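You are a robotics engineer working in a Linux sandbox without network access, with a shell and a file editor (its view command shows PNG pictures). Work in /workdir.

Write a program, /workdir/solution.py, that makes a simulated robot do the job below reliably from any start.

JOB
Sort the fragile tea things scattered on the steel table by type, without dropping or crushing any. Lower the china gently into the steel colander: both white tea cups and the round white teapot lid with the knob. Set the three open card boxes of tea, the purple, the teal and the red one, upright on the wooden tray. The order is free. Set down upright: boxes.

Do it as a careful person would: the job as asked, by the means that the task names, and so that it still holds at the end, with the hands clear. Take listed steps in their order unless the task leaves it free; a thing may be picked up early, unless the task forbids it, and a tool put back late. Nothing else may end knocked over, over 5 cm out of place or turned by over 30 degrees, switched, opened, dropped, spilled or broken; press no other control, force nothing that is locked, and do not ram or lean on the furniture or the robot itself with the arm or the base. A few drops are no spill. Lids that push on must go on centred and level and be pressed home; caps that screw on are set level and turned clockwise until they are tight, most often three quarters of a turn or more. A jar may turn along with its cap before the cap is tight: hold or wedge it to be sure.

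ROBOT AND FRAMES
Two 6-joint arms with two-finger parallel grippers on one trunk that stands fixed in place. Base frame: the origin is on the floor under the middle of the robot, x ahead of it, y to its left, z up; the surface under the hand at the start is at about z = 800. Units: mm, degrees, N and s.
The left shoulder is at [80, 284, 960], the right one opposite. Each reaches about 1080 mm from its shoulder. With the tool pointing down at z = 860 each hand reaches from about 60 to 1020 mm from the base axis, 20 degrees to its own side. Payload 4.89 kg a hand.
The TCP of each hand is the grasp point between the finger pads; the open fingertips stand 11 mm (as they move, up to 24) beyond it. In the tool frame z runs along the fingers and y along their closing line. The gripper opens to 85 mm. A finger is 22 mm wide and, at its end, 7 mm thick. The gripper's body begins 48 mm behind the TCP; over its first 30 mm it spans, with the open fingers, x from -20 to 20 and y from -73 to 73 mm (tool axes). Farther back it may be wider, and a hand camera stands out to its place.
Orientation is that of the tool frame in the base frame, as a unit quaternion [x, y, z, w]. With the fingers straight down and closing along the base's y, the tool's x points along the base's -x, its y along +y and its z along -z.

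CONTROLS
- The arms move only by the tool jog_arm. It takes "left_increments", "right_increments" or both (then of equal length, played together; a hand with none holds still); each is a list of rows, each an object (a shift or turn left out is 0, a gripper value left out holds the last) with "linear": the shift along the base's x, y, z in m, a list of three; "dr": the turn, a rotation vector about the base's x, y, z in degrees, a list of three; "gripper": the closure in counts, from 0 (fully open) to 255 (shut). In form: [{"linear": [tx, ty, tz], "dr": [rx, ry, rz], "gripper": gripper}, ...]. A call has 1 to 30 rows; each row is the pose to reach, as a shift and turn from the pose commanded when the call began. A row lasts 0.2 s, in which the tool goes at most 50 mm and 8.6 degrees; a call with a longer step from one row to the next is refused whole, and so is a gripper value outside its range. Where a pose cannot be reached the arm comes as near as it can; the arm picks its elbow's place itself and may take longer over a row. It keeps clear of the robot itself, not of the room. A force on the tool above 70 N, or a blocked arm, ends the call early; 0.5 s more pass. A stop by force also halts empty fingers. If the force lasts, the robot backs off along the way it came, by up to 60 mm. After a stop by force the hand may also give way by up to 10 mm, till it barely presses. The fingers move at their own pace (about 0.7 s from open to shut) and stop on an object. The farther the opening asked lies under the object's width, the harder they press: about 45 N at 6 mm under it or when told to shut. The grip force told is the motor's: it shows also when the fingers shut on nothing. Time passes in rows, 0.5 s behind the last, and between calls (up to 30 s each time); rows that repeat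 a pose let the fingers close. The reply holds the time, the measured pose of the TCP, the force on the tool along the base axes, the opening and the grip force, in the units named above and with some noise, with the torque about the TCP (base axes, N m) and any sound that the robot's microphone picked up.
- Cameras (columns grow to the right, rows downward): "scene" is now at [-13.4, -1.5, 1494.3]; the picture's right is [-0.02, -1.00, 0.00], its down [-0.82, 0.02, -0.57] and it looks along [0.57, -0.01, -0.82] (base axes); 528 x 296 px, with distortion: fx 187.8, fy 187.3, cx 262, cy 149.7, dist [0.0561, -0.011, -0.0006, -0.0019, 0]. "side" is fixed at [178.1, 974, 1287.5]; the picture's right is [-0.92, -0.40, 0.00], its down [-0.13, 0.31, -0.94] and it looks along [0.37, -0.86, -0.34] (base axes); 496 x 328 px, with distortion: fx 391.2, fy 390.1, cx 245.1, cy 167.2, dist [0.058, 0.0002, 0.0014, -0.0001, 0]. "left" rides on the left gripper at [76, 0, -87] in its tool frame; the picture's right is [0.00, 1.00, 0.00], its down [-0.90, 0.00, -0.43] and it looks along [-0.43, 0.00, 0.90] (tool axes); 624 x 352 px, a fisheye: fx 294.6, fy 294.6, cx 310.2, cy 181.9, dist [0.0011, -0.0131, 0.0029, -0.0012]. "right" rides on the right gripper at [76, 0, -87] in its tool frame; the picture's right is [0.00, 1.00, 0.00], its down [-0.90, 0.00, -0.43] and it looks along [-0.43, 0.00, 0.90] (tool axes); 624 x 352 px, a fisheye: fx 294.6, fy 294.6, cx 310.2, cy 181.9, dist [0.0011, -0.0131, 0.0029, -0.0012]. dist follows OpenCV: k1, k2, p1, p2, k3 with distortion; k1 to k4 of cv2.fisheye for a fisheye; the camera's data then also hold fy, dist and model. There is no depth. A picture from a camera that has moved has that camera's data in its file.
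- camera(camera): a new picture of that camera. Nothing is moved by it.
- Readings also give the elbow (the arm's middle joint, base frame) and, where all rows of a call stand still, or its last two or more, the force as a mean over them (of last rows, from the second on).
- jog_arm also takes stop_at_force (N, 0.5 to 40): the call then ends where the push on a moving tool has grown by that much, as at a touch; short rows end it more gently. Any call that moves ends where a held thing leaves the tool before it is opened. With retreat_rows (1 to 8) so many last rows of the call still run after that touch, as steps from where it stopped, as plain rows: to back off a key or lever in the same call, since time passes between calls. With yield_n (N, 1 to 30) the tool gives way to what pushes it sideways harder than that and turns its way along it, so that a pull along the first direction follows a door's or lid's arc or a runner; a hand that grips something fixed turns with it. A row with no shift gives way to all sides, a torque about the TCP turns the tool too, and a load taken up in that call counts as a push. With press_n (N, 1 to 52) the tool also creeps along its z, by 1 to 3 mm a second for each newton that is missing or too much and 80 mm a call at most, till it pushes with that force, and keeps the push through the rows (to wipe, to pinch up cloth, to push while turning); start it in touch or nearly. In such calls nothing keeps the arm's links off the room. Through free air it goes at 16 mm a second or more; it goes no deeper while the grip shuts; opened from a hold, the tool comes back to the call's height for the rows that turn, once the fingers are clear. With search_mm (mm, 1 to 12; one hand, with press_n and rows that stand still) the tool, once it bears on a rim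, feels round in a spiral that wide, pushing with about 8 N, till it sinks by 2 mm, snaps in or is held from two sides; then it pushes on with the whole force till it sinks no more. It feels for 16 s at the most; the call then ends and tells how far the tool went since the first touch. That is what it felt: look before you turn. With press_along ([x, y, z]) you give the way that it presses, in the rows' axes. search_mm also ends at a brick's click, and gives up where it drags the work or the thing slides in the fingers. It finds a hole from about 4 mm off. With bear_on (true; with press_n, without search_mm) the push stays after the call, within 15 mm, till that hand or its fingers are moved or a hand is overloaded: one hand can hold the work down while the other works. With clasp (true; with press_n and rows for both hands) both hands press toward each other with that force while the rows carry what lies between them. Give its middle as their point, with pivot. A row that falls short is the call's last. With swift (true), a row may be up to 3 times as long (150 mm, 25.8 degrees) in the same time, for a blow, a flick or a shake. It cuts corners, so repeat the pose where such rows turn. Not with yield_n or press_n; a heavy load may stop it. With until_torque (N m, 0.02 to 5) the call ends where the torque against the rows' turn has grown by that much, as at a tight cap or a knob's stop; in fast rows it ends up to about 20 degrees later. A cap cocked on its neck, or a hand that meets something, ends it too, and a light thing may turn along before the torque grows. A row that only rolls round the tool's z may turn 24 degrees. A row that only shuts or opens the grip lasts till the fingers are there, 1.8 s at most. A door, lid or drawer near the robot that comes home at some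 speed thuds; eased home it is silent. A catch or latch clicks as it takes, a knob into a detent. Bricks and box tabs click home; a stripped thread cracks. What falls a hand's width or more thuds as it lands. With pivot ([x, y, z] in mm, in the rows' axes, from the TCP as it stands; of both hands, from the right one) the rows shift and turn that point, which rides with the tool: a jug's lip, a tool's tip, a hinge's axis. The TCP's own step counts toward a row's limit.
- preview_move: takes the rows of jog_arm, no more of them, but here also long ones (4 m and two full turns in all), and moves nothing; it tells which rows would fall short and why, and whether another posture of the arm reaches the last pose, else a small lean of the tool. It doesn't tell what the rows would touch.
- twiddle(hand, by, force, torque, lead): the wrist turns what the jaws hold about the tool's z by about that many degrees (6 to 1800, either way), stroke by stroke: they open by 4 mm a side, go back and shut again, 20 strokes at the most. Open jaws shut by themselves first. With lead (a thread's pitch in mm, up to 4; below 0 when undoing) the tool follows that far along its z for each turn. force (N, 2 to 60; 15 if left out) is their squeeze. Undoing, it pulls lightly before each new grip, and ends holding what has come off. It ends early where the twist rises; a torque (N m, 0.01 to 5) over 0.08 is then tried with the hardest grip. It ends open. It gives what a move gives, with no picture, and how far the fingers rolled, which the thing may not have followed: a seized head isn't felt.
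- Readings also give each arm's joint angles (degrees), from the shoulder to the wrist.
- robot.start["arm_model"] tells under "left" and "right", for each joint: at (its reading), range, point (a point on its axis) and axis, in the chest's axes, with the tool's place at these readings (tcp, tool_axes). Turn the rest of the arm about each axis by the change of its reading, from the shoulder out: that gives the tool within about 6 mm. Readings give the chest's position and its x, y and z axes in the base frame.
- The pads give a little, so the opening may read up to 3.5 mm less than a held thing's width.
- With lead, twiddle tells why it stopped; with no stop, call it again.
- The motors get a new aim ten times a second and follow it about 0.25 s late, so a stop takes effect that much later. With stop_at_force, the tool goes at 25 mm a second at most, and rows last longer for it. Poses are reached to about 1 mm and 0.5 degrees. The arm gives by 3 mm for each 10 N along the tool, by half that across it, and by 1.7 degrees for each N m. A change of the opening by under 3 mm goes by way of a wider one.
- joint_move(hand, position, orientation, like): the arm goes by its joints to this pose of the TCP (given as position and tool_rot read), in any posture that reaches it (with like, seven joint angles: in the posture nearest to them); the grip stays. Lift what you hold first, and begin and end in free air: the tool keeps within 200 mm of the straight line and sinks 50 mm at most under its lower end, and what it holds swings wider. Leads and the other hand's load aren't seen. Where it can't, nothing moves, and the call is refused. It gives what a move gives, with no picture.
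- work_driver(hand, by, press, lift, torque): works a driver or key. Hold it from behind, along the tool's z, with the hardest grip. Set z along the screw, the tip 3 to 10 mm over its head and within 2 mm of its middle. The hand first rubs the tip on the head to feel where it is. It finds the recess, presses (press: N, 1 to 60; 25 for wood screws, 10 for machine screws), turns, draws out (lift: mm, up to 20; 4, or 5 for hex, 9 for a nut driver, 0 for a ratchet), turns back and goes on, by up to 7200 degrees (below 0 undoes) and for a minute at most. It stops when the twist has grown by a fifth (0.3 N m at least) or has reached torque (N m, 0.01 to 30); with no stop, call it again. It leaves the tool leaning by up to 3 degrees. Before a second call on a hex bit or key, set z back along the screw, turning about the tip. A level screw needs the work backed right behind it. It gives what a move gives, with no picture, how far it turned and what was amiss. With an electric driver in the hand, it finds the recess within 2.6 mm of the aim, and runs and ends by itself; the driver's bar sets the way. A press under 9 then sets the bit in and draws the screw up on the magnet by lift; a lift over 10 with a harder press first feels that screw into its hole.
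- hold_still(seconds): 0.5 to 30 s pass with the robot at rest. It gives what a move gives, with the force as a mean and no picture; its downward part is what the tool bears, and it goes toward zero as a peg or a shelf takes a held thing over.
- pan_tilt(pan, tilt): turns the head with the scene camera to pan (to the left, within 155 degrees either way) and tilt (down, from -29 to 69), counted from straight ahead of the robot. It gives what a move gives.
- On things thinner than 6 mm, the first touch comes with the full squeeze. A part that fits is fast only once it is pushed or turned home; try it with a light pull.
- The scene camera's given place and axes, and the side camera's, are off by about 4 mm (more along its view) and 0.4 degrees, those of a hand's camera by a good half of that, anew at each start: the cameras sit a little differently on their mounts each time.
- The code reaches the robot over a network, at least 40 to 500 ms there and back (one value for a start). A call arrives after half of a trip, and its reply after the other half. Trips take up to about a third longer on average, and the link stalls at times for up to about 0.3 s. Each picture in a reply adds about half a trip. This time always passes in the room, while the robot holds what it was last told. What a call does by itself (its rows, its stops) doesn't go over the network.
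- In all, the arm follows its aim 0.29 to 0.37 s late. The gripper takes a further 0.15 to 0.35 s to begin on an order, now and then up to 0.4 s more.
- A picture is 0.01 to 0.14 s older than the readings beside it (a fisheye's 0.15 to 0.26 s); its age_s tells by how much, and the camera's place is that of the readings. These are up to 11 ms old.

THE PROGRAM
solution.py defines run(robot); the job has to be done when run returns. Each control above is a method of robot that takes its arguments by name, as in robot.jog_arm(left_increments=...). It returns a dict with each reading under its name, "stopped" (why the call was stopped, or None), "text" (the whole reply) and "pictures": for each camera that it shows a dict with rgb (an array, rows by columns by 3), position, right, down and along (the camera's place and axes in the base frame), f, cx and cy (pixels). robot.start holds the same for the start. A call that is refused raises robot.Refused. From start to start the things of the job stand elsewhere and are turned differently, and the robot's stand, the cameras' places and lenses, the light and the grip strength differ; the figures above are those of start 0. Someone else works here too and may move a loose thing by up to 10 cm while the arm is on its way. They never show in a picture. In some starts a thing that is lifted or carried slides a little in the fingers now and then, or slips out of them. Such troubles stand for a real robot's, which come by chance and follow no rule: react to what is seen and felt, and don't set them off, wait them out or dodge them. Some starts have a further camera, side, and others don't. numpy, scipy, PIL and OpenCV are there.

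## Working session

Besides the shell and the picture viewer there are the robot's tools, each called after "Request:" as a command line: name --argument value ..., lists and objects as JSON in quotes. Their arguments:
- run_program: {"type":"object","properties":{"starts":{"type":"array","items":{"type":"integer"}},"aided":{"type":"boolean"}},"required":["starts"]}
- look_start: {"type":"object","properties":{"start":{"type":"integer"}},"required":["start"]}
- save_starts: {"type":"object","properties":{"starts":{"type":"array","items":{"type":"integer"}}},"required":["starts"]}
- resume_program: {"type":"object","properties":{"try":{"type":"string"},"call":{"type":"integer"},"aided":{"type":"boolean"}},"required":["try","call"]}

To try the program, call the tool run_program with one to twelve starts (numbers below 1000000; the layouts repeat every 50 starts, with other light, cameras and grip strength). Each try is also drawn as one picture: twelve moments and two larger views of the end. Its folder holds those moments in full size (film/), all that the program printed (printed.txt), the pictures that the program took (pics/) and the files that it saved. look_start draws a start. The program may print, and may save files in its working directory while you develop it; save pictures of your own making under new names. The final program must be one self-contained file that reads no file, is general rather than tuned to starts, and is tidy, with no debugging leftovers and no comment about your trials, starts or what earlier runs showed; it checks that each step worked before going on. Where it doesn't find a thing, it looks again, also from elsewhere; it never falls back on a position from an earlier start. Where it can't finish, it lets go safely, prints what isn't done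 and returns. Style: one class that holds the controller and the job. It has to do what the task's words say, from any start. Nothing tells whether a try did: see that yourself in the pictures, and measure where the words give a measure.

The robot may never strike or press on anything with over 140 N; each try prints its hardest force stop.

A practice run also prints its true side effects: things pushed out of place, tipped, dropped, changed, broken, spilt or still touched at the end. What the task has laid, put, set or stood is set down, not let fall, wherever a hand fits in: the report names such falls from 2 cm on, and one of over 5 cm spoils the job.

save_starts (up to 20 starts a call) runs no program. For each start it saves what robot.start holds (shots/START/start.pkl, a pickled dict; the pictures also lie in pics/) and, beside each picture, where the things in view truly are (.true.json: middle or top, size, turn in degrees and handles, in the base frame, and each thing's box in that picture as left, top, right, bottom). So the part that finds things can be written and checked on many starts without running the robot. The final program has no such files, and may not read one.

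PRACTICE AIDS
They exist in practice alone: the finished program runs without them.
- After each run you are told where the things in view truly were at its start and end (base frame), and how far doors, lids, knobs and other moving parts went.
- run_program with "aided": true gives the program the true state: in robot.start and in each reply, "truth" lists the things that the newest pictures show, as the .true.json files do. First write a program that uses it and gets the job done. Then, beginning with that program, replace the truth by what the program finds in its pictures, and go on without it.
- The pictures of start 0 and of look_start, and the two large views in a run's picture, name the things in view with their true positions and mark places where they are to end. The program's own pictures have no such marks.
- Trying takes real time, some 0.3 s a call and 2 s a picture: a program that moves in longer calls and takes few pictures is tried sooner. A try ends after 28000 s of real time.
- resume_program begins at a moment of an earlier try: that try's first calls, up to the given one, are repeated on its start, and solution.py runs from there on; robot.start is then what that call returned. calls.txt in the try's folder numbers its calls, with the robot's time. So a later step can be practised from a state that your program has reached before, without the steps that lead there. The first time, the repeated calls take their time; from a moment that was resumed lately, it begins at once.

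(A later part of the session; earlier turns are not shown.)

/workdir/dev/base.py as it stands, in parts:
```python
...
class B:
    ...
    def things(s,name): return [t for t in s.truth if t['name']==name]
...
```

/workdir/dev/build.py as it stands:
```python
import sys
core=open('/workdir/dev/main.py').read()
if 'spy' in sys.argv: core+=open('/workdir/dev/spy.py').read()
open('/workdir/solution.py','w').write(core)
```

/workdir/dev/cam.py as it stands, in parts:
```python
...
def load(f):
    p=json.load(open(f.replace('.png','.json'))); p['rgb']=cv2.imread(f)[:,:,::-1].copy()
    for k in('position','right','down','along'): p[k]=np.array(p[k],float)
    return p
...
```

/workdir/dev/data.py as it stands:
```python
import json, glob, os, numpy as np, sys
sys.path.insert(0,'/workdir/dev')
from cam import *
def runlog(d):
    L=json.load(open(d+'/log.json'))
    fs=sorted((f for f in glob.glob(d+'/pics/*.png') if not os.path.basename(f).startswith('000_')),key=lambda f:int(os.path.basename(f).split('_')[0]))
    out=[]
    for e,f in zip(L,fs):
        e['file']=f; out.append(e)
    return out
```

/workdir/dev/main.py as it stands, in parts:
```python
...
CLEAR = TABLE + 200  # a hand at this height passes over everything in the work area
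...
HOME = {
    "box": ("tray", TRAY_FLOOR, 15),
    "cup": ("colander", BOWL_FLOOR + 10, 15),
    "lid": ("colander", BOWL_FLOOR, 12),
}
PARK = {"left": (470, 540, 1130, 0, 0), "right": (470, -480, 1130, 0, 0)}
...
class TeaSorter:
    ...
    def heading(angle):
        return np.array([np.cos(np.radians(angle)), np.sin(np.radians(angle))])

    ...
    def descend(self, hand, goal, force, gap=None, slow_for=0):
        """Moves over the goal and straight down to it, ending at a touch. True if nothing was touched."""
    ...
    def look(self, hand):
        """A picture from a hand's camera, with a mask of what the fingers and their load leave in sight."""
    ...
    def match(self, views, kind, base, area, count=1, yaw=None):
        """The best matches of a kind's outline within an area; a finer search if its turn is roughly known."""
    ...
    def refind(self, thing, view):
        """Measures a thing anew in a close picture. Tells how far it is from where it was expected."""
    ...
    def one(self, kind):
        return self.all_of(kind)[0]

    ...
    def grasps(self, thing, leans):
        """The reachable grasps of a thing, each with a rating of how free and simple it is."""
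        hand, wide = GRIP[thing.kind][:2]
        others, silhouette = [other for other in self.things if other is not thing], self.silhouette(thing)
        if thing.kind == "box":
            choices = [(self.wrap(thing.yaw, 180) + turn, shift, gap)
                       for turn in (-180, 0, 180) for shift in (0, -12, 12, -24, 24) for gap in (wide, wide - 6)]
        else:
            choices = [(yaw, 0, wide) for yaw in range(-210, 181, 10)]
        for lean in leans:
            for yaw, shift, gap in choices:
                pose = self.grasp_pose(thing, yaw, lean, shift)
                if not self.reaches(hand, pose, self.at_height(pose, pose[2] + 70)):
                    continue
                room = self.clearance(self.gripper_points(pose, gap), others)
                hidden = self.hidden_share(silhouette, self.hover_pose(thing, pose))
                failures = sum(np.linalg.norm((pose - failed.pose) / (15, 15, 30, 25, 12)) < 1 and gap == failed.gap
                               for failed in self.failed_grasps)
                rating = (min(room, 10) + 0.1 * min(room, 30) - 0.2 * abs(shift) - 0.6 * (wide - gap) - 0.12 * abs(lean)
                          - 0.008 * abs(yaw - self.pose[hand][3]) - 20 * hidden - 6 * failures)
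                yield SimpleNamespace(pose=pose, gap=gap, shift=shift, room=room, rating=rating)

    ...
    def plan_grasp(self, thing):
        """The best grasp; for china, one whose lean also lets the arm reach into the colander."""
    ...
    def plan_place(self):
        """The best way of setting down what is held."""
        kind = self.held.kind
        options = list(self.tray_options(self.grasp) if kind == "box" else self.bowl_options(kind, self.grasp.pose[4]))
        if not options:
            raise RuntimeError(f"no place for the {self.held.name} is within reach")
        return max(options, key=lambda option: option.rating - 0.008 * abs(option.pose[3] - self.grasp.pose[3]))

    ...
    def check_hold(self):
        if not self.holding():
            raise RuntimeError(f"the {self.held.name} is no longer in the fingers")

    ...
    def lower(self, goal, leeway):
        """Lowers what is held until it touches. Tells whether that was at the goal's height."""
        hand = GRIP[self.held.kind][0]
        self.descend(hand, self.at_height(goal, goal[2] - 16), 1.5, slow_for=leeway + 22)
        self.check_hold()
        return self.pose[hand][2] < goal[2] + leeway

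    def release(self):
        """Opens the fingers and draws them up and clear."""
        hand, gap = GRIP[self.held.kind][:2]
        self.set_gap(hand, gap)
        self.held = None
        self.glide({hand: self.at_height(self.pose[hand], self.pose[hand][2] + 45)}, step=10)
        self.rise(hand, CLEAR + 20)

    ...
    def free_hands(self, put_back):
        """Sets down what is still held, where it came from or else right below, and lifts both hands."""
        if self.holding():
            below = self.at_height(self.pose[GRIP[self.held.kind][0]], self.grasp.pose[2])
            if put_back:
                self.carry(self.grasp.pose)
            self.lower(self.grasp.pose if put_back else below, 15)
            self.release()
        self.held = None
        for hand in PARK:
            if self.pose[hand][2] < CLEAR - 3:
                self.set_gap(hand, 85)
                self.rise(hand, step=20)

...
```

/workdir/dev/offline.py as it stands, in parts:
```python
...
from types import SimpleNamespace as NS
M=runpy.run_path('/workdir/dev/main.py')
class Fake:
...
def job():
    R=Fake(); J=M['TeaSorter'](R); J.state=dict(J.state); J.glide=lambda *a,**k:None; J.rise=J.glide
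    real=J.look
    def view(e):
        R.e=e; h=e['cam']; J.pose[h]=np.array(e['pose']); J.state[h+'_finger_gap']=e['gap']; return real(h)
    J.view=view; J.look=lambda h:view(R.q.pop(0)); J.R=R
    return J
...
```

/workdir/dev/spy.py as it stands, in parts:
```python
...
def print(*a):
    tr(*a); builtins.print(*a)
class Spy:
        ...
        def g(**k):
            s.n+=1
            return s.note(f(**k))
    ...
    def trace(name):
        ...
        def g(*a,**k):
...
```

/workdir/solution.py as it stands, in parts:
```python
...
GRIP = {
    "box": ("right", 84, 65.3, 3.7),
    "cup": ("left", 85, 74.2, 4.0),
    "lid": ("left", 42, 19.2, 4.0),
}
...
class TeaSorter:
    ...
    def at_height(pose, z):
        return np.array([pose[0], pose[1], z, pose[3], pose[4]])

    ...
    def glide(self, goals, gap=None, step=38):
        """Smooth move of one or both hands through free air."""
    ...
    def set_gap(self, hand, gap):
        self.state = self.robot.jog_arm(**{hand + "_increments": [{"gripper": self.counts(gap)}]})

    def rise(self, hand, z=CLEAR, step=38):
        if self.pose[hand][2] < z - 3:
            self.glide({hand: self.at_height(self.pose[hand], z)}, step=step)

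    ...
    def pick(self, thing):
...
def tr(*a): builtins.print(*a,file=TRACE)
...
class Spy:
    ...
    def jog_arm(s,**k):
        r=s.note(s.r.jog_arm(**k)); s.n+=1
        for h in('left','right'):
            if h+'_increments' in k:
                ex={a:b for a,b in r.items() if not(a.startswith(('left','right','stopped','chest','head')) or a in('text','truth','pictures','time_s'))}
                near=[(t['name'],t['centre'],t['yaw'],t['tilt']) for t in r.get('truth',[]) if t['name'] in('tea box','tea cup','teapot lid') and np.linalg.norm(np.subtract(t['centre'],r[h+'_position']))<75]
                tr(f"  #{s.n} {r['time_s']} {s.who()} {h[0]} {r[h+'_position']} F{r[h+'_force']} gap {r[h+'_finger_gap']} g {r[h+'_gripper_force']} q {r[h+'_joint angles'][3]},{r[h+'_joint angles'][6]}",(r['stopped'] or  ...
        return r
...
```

Request:
resume_program --try "011_start116" --call 68 --aided true

```text
start 116: the program ran to its end; ended at 392 s after 72 calls; force stops 0; side effects: none; picture: runs/013_start116/film.png
truly, at the start (base frame, mm): tea box middle [480.0, 200.0, 839.0], turned -90.0 degrees; wooden tray middle [570.0, -320.0, 831.0], turned -90.0 degrees; tea box middle [864.0, -177.0, 839.0], turned -137.0 degrees; tea box middle [480.0, 38.0, 839.0], turned 136.0 degrees; tea cup middle [722.0, 292.0, 835.0], turned 68.0 degrees; colander middle [840.0, 80.0, 862.0], turned -90.0 degrees; tea cup middle [569.0, 226.0, 835.0], turned -91.0 degrees; teapot lid middle [634.0, 7.0, 820.0], turned 32.0 degrees; measuring spoon middle [519.0, 328.0, 803.0], turned 0.0 degrees; measuring spoon middle [522.0, 399.0, 803.0], turned 0.0 degrees
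truly, at the end (base frame, mm): tea box middle [569.0, -445.0, 848.0], turned -179.0 degrees; wooden tray middle [570.0, -320.0, 831.0], turned -90.0 degrees; tea box middle [562.0, -214.0, 848.0], turned -179.0 degrees; tea box middle [570.0, -323.0, 848.0], turned 180.0 degrees; tea cup middle [816.0, 118.0, 862.0], turned -173.0 degrees; colander middle [842.0, 80.0, 862.0], turned -90.0 degrees; tea cup middle [885.0, 90.0, 866.0], turned -94.0 degrees; teapot lid middle [834.0, 61.0, 842.0], turned 25.0 degrees; measuring spoon middle [519.0, 328.0, 803.0], turned 0.0 degrees; measuring spoon middle [522.0, 399.0, 803.0], turned 0.0 degrees
truly, parts that move: front handle of the herb box turns from 0 (shut) to 95 (open) degrees: 0 at the start, 0 to 0 on the way, 0 at the end; front handle of the second large storage box turns from 0 (shut) to 95 (open) degrees: 0 at the start, 0 to 0 on the way, 0 at the end; front handle of the first large storage box turns from 0 (shut) to 95 (open) degrees: 0 at the start, 0 to 0 on the way, 0 at the end; kettle lid turns from 0 (shut) to 82 (open) degrees: -0 at the start, -0 to -0 on the way, -0 at the end; kitchen scale tare button slides from 0 (shut) to 2 (open) mm: -0 at the start, -0 to -0 on the way, -0 at the end; kettle switch turns from 0 (shut) to 14 (open) degrees: 0 at the start, 0 to 0 on the way, 0 at the end
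All the tea things are sorted.
```

```bash
cd /workdir && grep -B3 -A9 'GRASP lid' runs/013_start116/trace.txt | cut -c1-190; python3 - <<'EOF'
import json
for e in json.load(open('runs/013_start116/log.json')):
    print([t['centre'][:2] for t in e['truth'] if t['name']=='colander'],e['tag'][:8],end=' ')
EOF
```

```text
REFIND lid [703.  64.] 0.0 by 1.0 score 0.57  err 1 z 800 tilt 0
  #16 250.6 descend<approach<pick l [703.3, 63.7, 885.4] F[-0.5, -0.1, 1.1] gap 41.7 g 0.0 q 75.7,18.4   [('teapot lid', [704.0, 63.0, 820.0], 26.0, 0)]
REFIND lid [704.  63.] 0.0 by 1.4 score 0.56  err 0 z 800 tilt 0
GRASP lid [704.  63. 848.   0.   0.] gap 42 shift 0 room 1.0
  #18 253.7 descend<pick l [703.9, 63.4, 847.7] F[0.0, -0.1, 0.3] gap 41.7 g 0.1 q 77.5,18.4   [('teapot lid', [704.0, 63.0, 820.0], 26.0, 0)]
  #19 255.4 set_gap<pick l [703.9, 63.3, 847.9] F[0.4, 0.2, 0.2] gap 19.3 g 10.1 q 77.4,18.5   [('teapot lid', [704.0, 63.0, 820.0], 26.0, 0)]
  #20 256.9 set_gap<pick l [703.8, 63.3, 847.9] F[0.2, -0.4, 0.5] gap 19.3 g 18.4 q 77.4,18.5   [('teapot lid', [704.0, 63.0, 820.0], 26.0, 0)]
  #21 259.9 glide<draw_out<pick l [665.4, 73.8, 859.7] F[0.0, 0.0, -0.1] gap 19.3 g 18.7 q 85.2,18.7   [('teapot lid', [666.0, 74.0, 832.0], 26.0, 0)]
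Looking: DRAWN OUT lid [665.  73.]
  #22 263.2 glide<rise<carry<aim_at_home<place l [665.6, 74.6, 995.5] F[0.1, -0.5, -0.8] gap 19.3 g 18.3 q 75.3,18.6   [('teapot lid', [666.0, 75.0, 967.0], 26.0, 0)]
  #23 266.3 glide<carry<aim_at_home<place l [831.6, 61.3, 994.2] F[0.5, 0.4, 0.1] gap 19.3 g 18.8 q 29.1,15.9   [('teapot lid', [832.0, 61.0, 966.0], 26.0, 0)]
REFIND colander [841.  80.] 90.0 by 1.4 score 0.42  err 1 z 800 tilt 0
  #25 275.1 descend<lower<place l [833.3, 60.3, 871.0] F[0.5, -0.3, -0.5] gap 19.3 g 18.2 q 43.7,15.9 stopped in row 27 (left hand): touch  [('teapot lid', [833.0, 60.0, 843.0], 25.0, 0)]
[[840.0, 80.0]] survey [[840.0, 80.0]] survey [[840.0, 80.0]] survey [[840.0, 80.0]] survey [[840.0, 80.0]] survey [[840.0, 80.0]] survey [[840.0, 80.0]] survey [[840.0, 80.0]] survey [[840.0, 80.0]] approach [[840.0, 80.0]] approach [[842.0, 80.0]] aim_at_h [[842.0, 80.0]] place [[842.0, 80.0]] approach [[842.0, 80.0]] approach [[842.0, 80.0]] aim_at_h [[842.0, 80.0]] place [[842.0, 80.0]] approach [[842.0, 80.0]] approach [[842.0, 80.0]] aim_at_h [[842.0, 80.0]] place [[842.0, 80.0]] survey [[842.0, 80.0]] survey [[842.0, 80.0]] survey [[842.0, 80.0]] survey [[842.0, 80.0]] survey [[842.0, 80.0]] survey [[842.0, 80.0]] survey [[842.0, 80.0]] survey 
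```

```bash
cd /workdir && python3 - <<'EOF'
import re,glob,numpy as np,ast
worst=[]
for d in sorted(glob.glob('runs/009*')+glob.glob('runs/01[0-2]*')):
    ref=None
    for l in open(d+'/trace.txt'):
        m=re.match(r"  #(\d+) \S+ (\S+) [lr] (\[.*?\]) F.* gap (\S+) g (\S+) .*?(\[\('.*\])?\s*$",l)
        if not m: continue
        if float(m[5])<4 or not m[6]: ref=None; continue
        p=np.array(ast.literal_eval(m[3])); n=min(ast.literal_eval(m[6]),key=lambda t:np.linalg.norm(p-t[1]))
        o=np.array(n[1])-p; v=np.array([np.hypot(*o[:2]),o[2]])
        if 'set_gap<pick' in m[2]: ref=v; continue
        if ref is not None: worst.append((round(float(np.abs(v-ref).max()),1),n[3],d[-8:],m[1],m[2][:22],n[0]))
print(len(worst)); print(*sorted(worst,reverse=True)[:6],sep='\n'); print(*sorted(worst,key=lambda w:-w[1])[:6],sep='\n')
EOF
```

```text
673
(1.2, 0, 'start110', '73', 'glide<carry<place', 'teapot lid')
(1.2, 0, 'start104', '115', 'glide<rise<carry<aim_a', 'tea cup')
(1.2, 0, 'start101', '56', 'glide<carry<aim_at_hom', 'tea box')
(1.0, 0, 'start117', '58', 'descend<lower<place', 'tea box')
(1.0, 0, 'start114', '39', 'glide<carry<place', 'tea box')
(1.0, 0, 'start112', '53', 'glide<carry<place', 'tea box')
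(0.2, 1, '_start62', '99', 'glide<rise<carry<aim_a', 'tea cup')
(0.6, 1, '_start63', '35', 'glide<rise<carry<aim_a', 'tea box')
(0.4, 1, '_start65', '70', 'descend<lower<place', 'teapot lid')
(0.1, 1, 'start101', '88', 'glide<carry<aim_at_hom', 'tea cup')
(0.2, 1, 'start102', '175', 'glide<carry<aim_at_hom', 'teapot lid')
(0.3, 1, 'start105', '35', 'glide<rise<carry<aim_a', 'tea box')
```

```bash
cd /workdir && cat > dev/faults.py <<'EOF'


_run=run
def run(robot):
    T=TeaSorter; pick=T.pick; n={}
    def faulty(self,thing):
        pick(self,thing); hand,_,width,sq=GRIP[thing.kind]; k=n[thing.kind]=n.get(thing.kind,0)+1
        def regrip(dz):
            self.set_gap(hand,width+8); self.glide({hand:self.at_height(self.pose[hand],self.pose[hand][2]+dz)}); self.set_gap(hand,width-sq-4)
        if thing.kind=='box' and k==1: tr('Looking FAULT box hangs 20 lower'); regrip(20)
        if thing.kind=='box' and k==3: tr('Looking FAULT box hangs 10 lower'); regrip(10)
        if thing.kind=='lid' and k==1: tr('Looking FAULT lid slips at 8 mm'); self.rise(hand,self.pose[hand][2]+8); self.set_gap(hand,34)
        if thing.kind=='cup' and k==1: tr('Looking FAULT cup hangs 14 lower'); regrip(14)
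        if thing.kind=='cup' and k==2: tr('Looking FAULT refused'); self.rise(hand,self.pose[hand][2]+30); self.robot.jog_arm(left_increments=[{'linear':[0,0,0.3]}])
    T.pick=faulty
    _run(robot)
EOF
python3 dev/build.py spy && cat dev/faults.py >> solution.py
```

```text
(no output)
```

Request:
run_program --starts '[106,119]' --aided true

```text
start 106: the program ran to its end; ended at 606 s after 218 calls; force stops 0; side effects: none; picture: runs/014_start106/film.png
truly, at the start (base frame, mm): tea box middle [465.0, 123.0, 839.0], turned 40.0 degrees; wooden tray middle [570.0, -370.0, 831.0], turned -90.0 degrees; tea box middle [797.0, -225.0, 839.0], turned 85.0 degrees; tea box middle [470.0, -20.0, 839.0], turned -5.0 degrees; tea cup middle [809.0, 480.0, 835.0], turned -90.0 degrees; colander middle [840.0, 30.0, 862.0], turned -90.0 degrees; tea cup middle [646.0, 176.0, 835.0], turned -144.0 degrees; teapot lid middle [619.0, 20.0, 820.0], turned 8.0 degrees; measuring spoon middle [520.0, 278.0, 803.0], turned 0.0 degrees; measuring spoon middle [523.0, 349.0, 803.0], turned 0.0 degrees
truly, at the end (base frame, mm): tea box middle [562.0, -408.0, 848.0], turned 0.0 degrees; wooden tray middle [570.0, -370.0, 831.0], turned -90.0 degrees; tea box middle [572.0, -504.0, 848.0], turned 0.0 degrees; tea box middle [564.0, -279.0, 848.0], turned 0.0 degrees; tea cup middle [873.0, 57.0, 866.0], turned 175.0 degrees; colander middle [840.0, 30.0, 862.0], turned -90.0 degrees; tea cup middle [796.0, 48.0, 871.0], turned -144.0 degrees; teapot lid middle [831.0, 11.0, 842.0], turned 61.0 degrees; measuring spoon middle [520.0, 278.0, 803.0], turned 0.0 degrees; measuring spoon middle [523.0, 349.0, 803.0], turned 0.0 degrees
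truly, parts that move: front handle of the second large storage box turns from 0 (shut) to 95 (open) degrees: 0 at the start, 0 to 0 on the way, 0 at the end; front handle of the herb box turns from 0 (shut) to 95 (open) degrees: 0 at the start, 0 to 0 on the way, 0 at the end; front handle of the first large storage box turns from 0 (shut) to 95 (open) degrees: 0 at the start, 0 to 0 on the way, 0 at the end; kettle lid turns from 0 (shut) to 82 (open) degrees: -0 at the start, -0 to -0 on the way, -0 at the end; kettle switch turns from 0 (shut) to 14 (open) degrees: 0 at the start, 0 to 0 on the way, 0 at the end; kitchen scale tare button slides from 0 (shut) to 2 (open) mm: -0 at the start, -0 to -0 on the way, -0 at the end
Looking again: the teal box does not get down to the floor of the tray.
Looking again: the lid is no longer in the fingers.
Looking again: row 1 steps farther than a row can; nothing moved.
All the tea things are sorted.

start 119: the program ran to its end; ended at 701 s after 247 calls; force stops 0; side effects: none; picture: runs/014_start119/film.png
truly, at the start (base frame, mm): tea box middle [445.0, 200.0, 839.0], turned -89.0 degrees; wooden tray middle [570.0, -320.0, 831.0], turned -90.0 degrees; tea box middle [839.0, -182.0, 839.0], turned -115.0 degrees; tea box middle [469.0, -8.0, 839.0], turned 14.0 degrees; tea cup middle [681.0, 532.0, 835.0], turned 173.0 degrees; colander middle [840.0, 80.0, 862.0], turned -90.0 degrees; tea cup middle [572.0, 131.0, 835.0], turned 170.0 degrees; teapot lid middle [648.0, -1.0, 820.0], turned -81.0 degrees; measuring spoon middle [520.0, 328.0, 803.0], turned 0.0 degrees; measuring spoon middle [523.0, 399.0, 803.0], turned 0.0 degrees
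truly, at the end (base frame, mm): tea box middle [564.0, -237.0, 848.0], turned -1.0 degrees; wooden tray middle [570.0, -320.0, 831.0], turned -90.0 degrees; tea box middle [564.0, -355.0, 848.0], turned -180.0 degrees; tea box middle [570.0, -448.0, 848.0], turned 180.0 degrees; tea cup middle [870.0, 111.0, 866.0], turned 172.0 degrees; colander middle [840.0, 80.0, 862.0], turned -90.0 degrees; tea cup middle [795.0, 103.0, 865.0], turned 172.0 degrees; teapot lid middle [830.0, 61.0, 842.0], turned -68.0 degrees; measuring spoon middle [520.0, 328.0, 803.0], turned 0.0 degrees; rock sugar tub middle [800.0, -360.0, 835.0], turned -87.0 degrees; measuring spoon middle [523.0, 399.0, 803.0], turned 0.0 degrees
truly, parts that move: front handle of the herb box turns from 0 (shut) to 95 (open) degrees: 0 at the start, 0 to 0 on the way, 0 at the end; front handle of the second large storage box turns from 0 (shut) to 95 (open) degrees: 0 at the start, 0 to 0 on the way, 0 at the end; front handle of the first large storage box turns from 0 (shut) to 95 (open) degrees: 0 at the start, 0 to 0 on the way, 0 at the end; kettle lid turns from 0 (shut) to 82 (open) degrees: -0 at the start, -0 to -0 on the way, -0 at the end; kettle switch turns from 0 (shut) to 14 (open) degrees: 0 at the start, 0 to 0 on the way, 0 at the end; kitchen scale tare button slides from 0 (shut) to 2 (open) mm: -0 at the start, -0 to -0 on the way, -0 at the end
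Looking again: the red box does not get down to the floor of the tray.
Looking again: no place for the red box is within reach.
Looking again: the lid is no longer in the fingers.
Looking again: row 1 steps farther than a row can; nothing moved.
All the tea things are sorted.
```

```bash
cd /workdir && grep -E '^(LOWERED|Looking|GRASP|REFIND tray)' runs/014_start119/trace.txt | cut -c1-130; echo; grep -E '^(LOWERED|Looking)' runs/014_start106/trace.txt | cut -c1-130
```

```text
GRASP red box [466. -10. 860.  14.   0.] gap 84 shift 0 room 20.0
Looking FAULT box hangs 20 lower
REFIND tray [ 567. -319.] 90.0 by 5.1 score 0.39  err 3 z 800 tilt 0
LOWERED red box 21.0 [ 567. -449.  869.    0.    0.] False
REFIND tray [ 566. -318.] 90.0 by 1.4 score 0.38  err 4 z 800 tilt 0
LOWERED red box 21.3 [ 566. -418.  869.    0.    0.] False
REFIND tray [ 567. -319.] 90.0 by 1.4 score 0.39  err 3 z 800 tilt 0
LOWERED red box 20.9 [ 567. -389.  869.    0.    0.] False
Looking again: the red box does not get down to the floor of the tray.
LOWERED red box 20.9 [466. -10. 860.  14.   0.] False
GRASP teal box [ 842. -181.  860.   64.    0.] gap 84 shift 0 room 38.0
REFIND tray [ 567. -317.] 90.0 by 5.8 score 0.38  err 4 z 800 tilt 0
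LOWERED teal box 0.1 [ 567. -357.  869.    0.    0.] True
GRASP purple box [445. 196. 860. -88.   0.] gap 84 shift 0 room 35.4
Looking FAULT box hangs 10 lower
REFIND tray [ 568. -318.] 90.0 by 1.4 score 0.38  err 3 z 800 tilt 0
LOWERED purple box 10.9 [ 568. -238.  869.    0.    0.] True
GRASP red box [474.  -9. 860.  14. -12.] gap 84 shift 0 room 17.3
Looking again: no place for the red box is within reach.
LOWERED red box 1.6 [474.  -9. 860.  14. -12.] True
GRASP red box [473.  -8. 860. 194.   0.] gap 84 shift 0 room 24.0
REFIND tray [ 567. -319.] 90.0 by 5.1 score 0.38  err 3 z 800 tilt 0
LOWERED red box 1.2 [ 567. -449.  869.    0.    0.] True
GRASP lid [649.  -3. 848.   0.   0.] gap 42 shift 0 room 29.7
Looking FAULT lid slips at 8 mm
Looking again: the lid is no longer in the fingers.
GRASP lid [650.  -2. 848.  60.   0.] gap 42 shift 0 room 30.5
LOWERED lid 1.5 [831.  61. 870.  70.   0.] True
GRASP cup [ 681.6  532.3  857.2 -140.    10. ] gap 85 shift 0 room 222.7
Looking FAULT cup hangs 14 lower
LOWERED cup 18.6 [ 887.   81.  889. -180.   10.] False
LOWERED cup 17.9 [ 877.  108.  889. -140.   10.] True
GRASP cup [ 570.  130.  857. -140.    0.] gap 85 shift 0 room 87.6
Looking FAULT refused
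Looking again: row 1 steps farther than a row can; nothing moved.
LOWERED cup -0.3 [ 570.  130.  857. -140.    0.] True
GRASP cup [569.9 129.4 857.2 -10.   10. ] gap 85 shift 0 room 88.9
LOWERED cup 7.0 [793.  90. 889. -10.  10.] True

Looking FAULT box hangs 20 lower
LOWERED teal box 20.1 [ 567. -497.  869.    0.    0.] False
LOWERED teal box 19.6 [ 566. -468.  869.    0.    0.] False
LOWERED teal box 19.4 [ 565. -439.  869.    0.    0.] False
Looking again: the teal box does not get down to the floor of the tray.
LOWERED teal box 19.4 [ 794. -222.  860.   84.    0.] False
LOWERED purple box 0.8 [ 567. -407.  869.    0.    0.] True
Looking FAULT box hangs 10 lower
LOWERED red box 10.2 [ 566. -278.  869.    0.    0.] True
LOWERED teal box -0.2 [ 569. -503.  869. -180.    0.] True
Looking FAULT lid slips at 8 mm
Looking again: the lid is no longer in the fingers.
LOWERED lid 4.6 [830.  13. 871.  80.  10.] True
Looking FAULT cup hangs 14 lower
LOWERED cup 17.1 [ 890.   33.  890. -180.   18.] False
LOWERED cup 18.7 [ 880.   61.  890. -140.   18.] True
Looking FAULT refused
Looking again: row 1 steps farther than a row can; nothing moved.
LOWERED cup 0.1 [ 646.  176.  857. -140.    0.] True
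LOWERED cup 7.6 [797.  48. 889. -20.   0.] True
```

```bash
cd /workdir && python3 - <<'EOF'
p='dev/main.py'; s=open(p).read()
def rep(a,b):
    global s
    assert s.count(a)==1,(s.count(a),a)
    s=s.replace(a,b)
rep('''            self.lower(self.grasp.pose if put_back else below, 15)
''','''            if not self.lower(self.grasp.pose if put_back else below, 10):
                self.blocked_spots.clear()  # it had slid down in the fingers, so the spots were not at fault
''')
open(p,'w').write(s)
EOF
cat > dev/t_reach3.py <<'EOF'
from offline import *
def mk(kind,xy,yaw=0,base=800,name=None): return NS(kind=kind,name=name or kind,xy=np.array(xy,float),yaw=yaw,base=base,score=.5)
def tryit(kind,xy,yaw,tray):
    J=job(); J.things=[mk('tray',tray,90),mk('colander',(840,80) if kind=='box' and xy[0]<750 or kind!='box' else (890,130),90)]
    t=mk(kind,xy,yaw); J.things.append(t)
    try: g=J.plan_grasp(t)
    except RuntimeError: return 'X'
    J.held,J.grasp=t,g
    try: p=J.plan_place()
    except RuntimeError: return 'P'
    if kind=='box' and p.spot.xy[1]>tray[1]-125: return 'm'
    return str(int(abs(g.pose[4])//10))
for y in(380,340,300,260,200,-100,-200,-300):
    print(y,' '.join(f'{x}:'+''.join(tryit('box',(x,y),a,(620,-424)) for a in range(0,180,30)) for x in((400,500,600,650,700) if y>0 else (850,920,970,1020))))
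for y in(690,600,450,300,-50,-100,-150):
    print(y,' '.join(f'{x}:'+tryit('cup',(x,y),0,(620,-424))+tryit('lid',(x,y),0,(620,-424)) for x in((450,600,800,900,960,1020) if y>0 else (500,600,700,750))))
EOF
cd dev && python3 t_reach3.py
```

```text
380 400:000000 500:11111X 600:3222XX 650:X333XX 700:X33XXX
340 400:000000 500:000000 600:21113X 650:3222XX 700:X333XX
300 400:000000 500:000000 600:111112 650:21113X 700:3223XX
260 400:000000 500:000000 600:000000 650:111112 700:2112XX
200 400:000000 500:000000 600:000000 650:000000 700:121101
-100 850:200001 920:1112X2 970:223XX3 1020:33XXXX
-200 850:000000 920:000000 970:112XX2 1020:333XX3
-300 850:000000 920:000000 970:111X21 1020:223XX3
690 450:10 600:10 800:10 900:10 960:11 1020:32
600 450:10 600:10 800:10 900:10 960:11 1020:22
450 450:10 600:10 800:10 900:10 960:11 1020:11
300 450:10 600:10 800:10 900:10 960:11 1020:21
-50 500:10 600:10 700:10 750:01
-100 500:10 600:10 700:10 750:10
-150 500:10 600:10 700:10 750:11
```

```bash
cd /workdir && cat > dev/t_mc.py <<'EOF'
from offline import *
import json
def mk(kind,xy,yaw=0,base=800,name=None): return NS(kind=kind,name=name or kind,xy=np.array(xy,float),yaw=yaw,base=base,score=.5)
O=[];B=[[],[],[]]
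for k in range(20):
    T={}
    for f in glob.glob(f'/workdir/shots/{k}/pics/*.true.json'):
        j=json.load(open(f)); j=j if isinstance(j,list) else j.get('things',j)
        for t in j: T.setdefault(t['name'],set()).add((round(t['centre'][0]),round(t['centre'][1])))
    sp=sorted(T['measuring spoon'],key=lambda x:x[1])[0]; o=np.round((np.array(sp)-(470,328))/50)*50; O.append(o)
    for i,b in enumerate(sorted(T['tea box'],key=lambda x:x[1])[:3]): B[i].append(np.array(b)-o)
rng=np.random.default_rng(0); J=job(); J.things=[mk('tray',(500,-700),90),mk('colander',(1500,0),90)]
for i in(0,2):
  for moved in(0,1):
    bad=0;N=400; L=[]
    for _ in range(N):
        xy=B[i][rng.integers(len(B[i]))]+rng.normal(0,8,2)+O[rng.integers(20)]+moved*rng.uniform(50,100)*J.heading(rng.uniform(0,360))
        t=mk('box',xy,rng.uniform(0,180))
        ok=next(J.grasps(t,(0,12,-12,22,-22,32,-32)),None); bad+=ok is None
    print(i,moved,bad/N)
EOF
cd dev && python3 t_mc.py
```

```text
0 0 0.0025
0 1 0.015
2 0 0.0
2 1 0.0025
```

```bash
cd /workdir && sed -i 's/self.at_height(pose, pose\[2\] + 70))/self.at_height(pose, pose[2] + 35))/' dev/main.py && python3 dev/build.py && awk 'length>120{print FILENAME": "FNR": "length}' solution.py; grep -n -i -E 'truth|spy|trial|open\(|json' solution.py; python3 - <<'EOF'
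import ast,re
s=open('/workdir/solution.py').read(); t=ast.parse(s)
for n in ast.walk(t):
    if isinstance(n,ast.FunctionDef) and len(re.findall(r'\b'+n.name+r'\b',s))<2: print('unused',n.name)
for n in t.body:
    if isinstance(n,ast.Assign) and len(re.findall(r'\b'+n.targets[0].id+r'\b',s))<2: print('unused',n.targets[0].id)
EOF
sed -n '/# -* handling/,$p' solution.py
```

```text
unused __init__
    # ------------------------------------------------------------------ handling

    def holding(self):
        return self.held is not None and self.state[GRIP[self.held.kind][0] + "_gripper_force"] > 1.5

    def check_hold(self):
        if not self.holding():
            raise RuntimeError(f"the {self.held.name} is no longer in the fingers")

    def approach(self, thing):
        """Brings the open hand just above the thing, following it if it has been moved, and settles on a grasp."""
        hand = GRIP[thing.kind][0]
        for _ in range(4):
            self.grasp = self.plan_grasp(thing)
            self.travel(hand, self.at_height(self.grasp.pose, CLEAR + 10), gap=85)
            if self.refind(thing, self.look(hand)) > 25:
                continue
            self.grasp = self.plan_grasp(thing)
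            pose, yaw = self.grasp.pose, thing.yaw
            if np.linalg.norm((pose - self.pose[hand])[[0, 1, 3, 4]]) > 15:
                self.glide({hand: self.at_height(pose, CLEAR + 10)})
            if not self.descend(hand, self.hover_pose(thing, pose), 4, self.grasp.gap):
                raise RuntimeError(f"the hand met something above the {thing.name}")
            if self.refind(thing, self.look(hand)) < 15 and abs(thing.yaw - yaw) < 8:
                self.grasp.pose = self.grasp_pose(thing, pose[3] + thing.yaw - yaw, pose[4], self.grasp.shift)
                return
        raise RuntimeError(f"the {thing.name} does not stay in one place")

    def pick(self, thing):
        hand, _, width, squeeze = GRIP[thing.kind]
        self.approach(thing)
        self.descend(hand, self.grasp.pose, 3)
        if np.linalg.norm(self.pose[hand][:3] - self.grasp.pose[:3]) > 3:
            raise RuntimeError(f"the fingers met something on the way down to the {thing.name}")
        self.set_gap(hand, width - squeeze)
        if self.state[hand + "_gripper_force"] < 12:
            self.set_gap(hand, width - squeeze - 3)
        if self.state[hand + "_gripper_force"] < 4 or abs(self.state[hand + "_finger_gap"] - width) > 4:
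            raise RuntimeError(f"the fingers did not close on the {thing.name}")
        self.held = thing
        if self.outside(self.one("colander"), self.silhouette(thing)).min() < 5:
            self.draw_out()

    def draw_out(self):
        """Takes what is held out from under the colander's rim, so that it can be lifted straight up."""
        points, others = self.silhouette(self.held), [other for other in self.things if other is not self.held]
        shift = max((distance * self.heading(turn) for distance in range(10, 91, 5) for turn in range(0, 360, 15)),
                    key=lambda way: min(self.clearance(points + (*way, 0), others), 10) - 0.05 * np.hypot(*way))
        self.held.xy = self.held.xy + shift
        self.grasp.pose[:2] += shift
        self.glide({GRIP[self.held.kind][0]: self.at_height(self.grasp.pose, self.grasp.pose[2] + 12)}, step=8)

    def carry(self, goal):
        """Takes what is held over the goal, no higher than it needs to clear all that lies along the way."""
        hand = GRIP[self.held.kind][0]
        way = np.linspace(self.pose[hand][:2], goal[:2], 30)
        tops = [other.base + SIZE[other.kind][2] for other in self.things
                if other is not self.held and self.outside(other, way).min() < SIZE[self.held.kind][0] + 35]
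        self.rise(hand, max(tops + [TABLE + 70]) + 22 + self.grasp.pose[2] - self.held.base, step=22)
        self.check_hold()
        if np.linalg.norm((goal - self.pose[hand])[[0, 1, 3, 4]]) > 10:
            self.glide({hand: self.at_height(goal, self.pose[hand][2])}, step=30)
            self.check_hold()

    def lower(self, goal, leeway):
        """Lowers what is held until it touches. Tells whether that was at the goal's height."""
        hand = GRIP[self.held.kind][0]
        self.descend(hand, self.at_height(goal, goal[2] - 16), 1.5, slow_for=leeway + 22)
        self.check_hold()
        return self.pose[hand][2] < goal[2] + leeway

    def release(self):
        """Opens the fingers and draws them up and clear."""
        hand, gap = GRIP[self.held.kind][:2]
        self.set_gap(hand, gap)
        self.held = None
        self.glide({hand: self.at_height(self.pose[hand], self.pose[hand][2] + 45)}, step=10)
        self.rise(hand, CLEAR + 20)

    def aim_at_home(self):
        """Carries what is held over its container, checks where that stands, and plans the place anew."""
        container = self.one(HOME[self.held.kind][0])
        for _ in range(3):
            viewpoint = self.plan_place().pose
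            if self.held.kind == "box":
                # The box hides the tray's far rim; standing back brings the other three into the picture.
                viewpoint[:2] = container.xy - min(110 - 2 * viewpoint[4], 130) * self.heading(viewpoint[3])
            self.carry(viewpoint)
            if self.refind(container, self.look(GRIP[self.held.kind][0])) < 25:
                break
        return self.plan_place()

    def place(self):
        thing = self.held
        hand, (home, _, leeway) = GRIP[thing.kind][0], HOME[thing.kind]
        for attempt in range(3):
            option = self.aim_at_home()
            self.carry(option.pose)
            if self.lower(option.pose, leeway + (10 * attempt if home == "colander" else 0)):
                break
            self.blocked_spots.append(option.spot.xy)
        else:
            raise RuntimeError(f"the {thing.name} does not get down to the floor of the {home}")
        self.release()
        view = self.look(hand)
        if home == "colander":
            self.refind(self.one(home), view)
        thing.xy, thing.yaw, thing.base = option.spot.xy, option.spot.yaw, option.spot.base
        self.refind(thing, view)
        if not self.at_home(thing):
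            thing.base = TABLE
            raise RuntimeError(f"the {thing.name} has not come to rest within the {home}")

    def free_hands(self, put_back):
        """Sets down what is still held, where it came from or else right below, and lifts both hands."""
        if self.holding():
            below = self.at_height(self.pose[GRIP[self.held.kind][0]], self.grasp.pose[2])
            if put_back:
                self.carry(self.grasp.pose)
            if not self.lower(self.grasp.pose if put_back else below, 10):
                self.blocked_spots.clear()  # it had slid down in the fingers, so the spots were not at fault
            self.release()
        self.held = None
        for hand in PARK:
            if self.pose[hand][2] < CLEAR - 3:
                self.set_gap(hand, 85)
                self.rise(hand, step=20)

    def recover(self):
        """Gets both hands empty and clear after a mishap. Tells whether that worked."""
        if self.grasp is not None:
            self.failed_grasps.append(self.grasp)
        for put_back in (True, True, False):
            try:
                self.free_hands(put_back)
                return True
            except (RuntimeError, self.robot.Refused) as trouble:
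                print(f"While freeing the hands: {trouble}.")
        return False

    # ------------------------------------------------------------------ the job

    def undone(self):
        """The names of the things that are not known to be where they belong."""
        placed = [thing.name for thing in self.things if thing.base > TABLE]
        return [name for name, count in WANTED.items() for _ in range(count - placed.count(name))]

    def troubles(self, thing):
        return sum(np.linalg.norm(thing.xy - spot) < 30 for spot in self.troubled_spots)

    def waiting(self):
        """The things still on the table whose turn it is: boxes, then the lid, which goes under the cups."""
        for kind in ("box", "lid", "cup"):
            things = [thing for thing in self.all_of(kind) if thing.base == TABLE and self.troubles(thing) < 5]
            if things:
                return things
        return []

    def room_for(self, thing):
        return max((min(grasp.room, 10) for grasp in self.grasps(thing, (0, 22))), default=0)

    def sort_all(self):
        while self.waiting():
            thing = max(self.waiting(), key=lambda candidate: self.room_for(candidate) - 10 * self.troubles(candidate))
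            self.troubled_spots.append(thing.xy)
            self.park("left" if thing.kind == "box" else "right")
            self.pick(thing)
            self.place()
            self.troubled_spots.pop()

    def run(self):
        idle_surveys = 0
        for number in range(ROUNDS):
            try:
                self.survey(SURVEY_SHIFTS[number % len(SURVEY_SHIFTS)])
                idle_surveys = 0 if self.waiting() else idle_surveys + 1
                if not self.undone() or idle_surveys == len(SURVEY_SHIFTS):
                    break
                self.sort_all()
            except (RuntimeError, self.robot.Refused) as trouble:
                print(f"Looking again: {trouble}.")
                if not self.recover():
                    break
        print(f"Not done: {', '.join(self.undone())}." if self.undone() else "All the tea things are sorted.")


def run(robot):
    TeaSorter(robot).run()
```

```bash
cd /workdir && python3 - <<'EOF'
p='dev/main.py'; s=open(p).read()
def rep(a,b,n=1):
    global s
    assert s.count(a)==n,(s.count(a),a)
    s=s.replace(a,b)
rep('yield SimpleNamespace(pose=pose, gap=gap,','yield SimpleNamespace(hand=hand, pose=pose, gap=gap,')
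rep('''        self.release()
        view = self.look(hand)
        if home == "colander":
            self.refind(self.one(home), view)
        thing.xy, thing.yaw, thing.base = option.spot.xy, option.spot.yaw, option.spot.base
''','''        thing.xy, thing.yaw, thing.base = option.spot.xy, option.spot.yaw, option.spot.base
        self.release()
        view = self.look(self.grasp.hand)
        if home == "colander":
            self.refind(self.one(home), view)
''')
rep('''        hand, (home, _, leeway) = GRIP[thing.kind][0], HOME[thing.kind]
''','''        home, _, leeway = HOME[thing.kind]
''')
rep('''            self.release()
        self.held = None
        for hand in PARK:
            if self.pose[hand][2] < CLEAR - 3:
                self.set_gap(hand, 85)
                self.rise(hand, step=20)
''','''            self.release()
        elif self.grasp is not None:
            self.set_gap(self.grasp.hand, self.grasp.gap)
        self.held = None
        for hand in PARK:
            self.rise(hand, step=20)
''')
rep('''        hand, gap = GRIP[self.held.kind][:2]
        self.set_gap(hand, gap)
''','''        hand = self.grasp.hand
        self.set_gap(hand, GRIP[self.held.kind][1])
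''')
rep('''        hand = GRIP[self.held.kind][0]
        self.descend(hand, self.at_height(goal, goal[2] - 16), 1.5, slow_for=leeway + 22)
        self.check_hold()
        return self.pose[hand][2] <''','''        self.descend(self.grasp.hand, self.at_height(goal, goal[2] - 16), 1.5, slow_for=leeway + 22)
        self.check_hold()
        return self.pose[self.grasp.hand][2] <''')
s=s.replace('GRIP[self.held.kind][0]','self.grasp.hand')
open(p,'w').write(s)
EOF
grep -n 'grasp.hand' dev/main.py | cut -c1-140; python3 dev/build.py; python3 -c "import ast;ast.parse(open('/workdir/solution.py').read())"; awk 'length>120{print FILENAME": "FNR": "length}' solution.py; md5sum solution.py
```

```text
617:        return self.held is not None and self.state[self.grasp.hand + "_gripper_force"] > 1.5
664:        self.glide({self.grasp.hand: self.at_height(self.grasp.pose, self.grasp.pose[2] + 12)}, step=8)
668:        hand = self.grasp.hand
680:        self.descend(self.grasp.hand, self.at_height(goal, goal[2] - 16), 1.5, slow_for=leeway + 22)
682:        return self.pose[self.grasp.hand][2] < goal[2] + leeway
686:        hand = self.grasp.hand
701:            if self.refind(container, self.look(self.grasp.hand)) < 25:
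718:        view = self.look(self.grasp.hand)
729:            below = self.at_height(self.pose[self.grasp.hand], self.grasp.pose[2])
736:            self.set_gap(self.grasp.hand, self.grasp.gap)
f7d101adf68656995238cc990a13d104  solution.py
```

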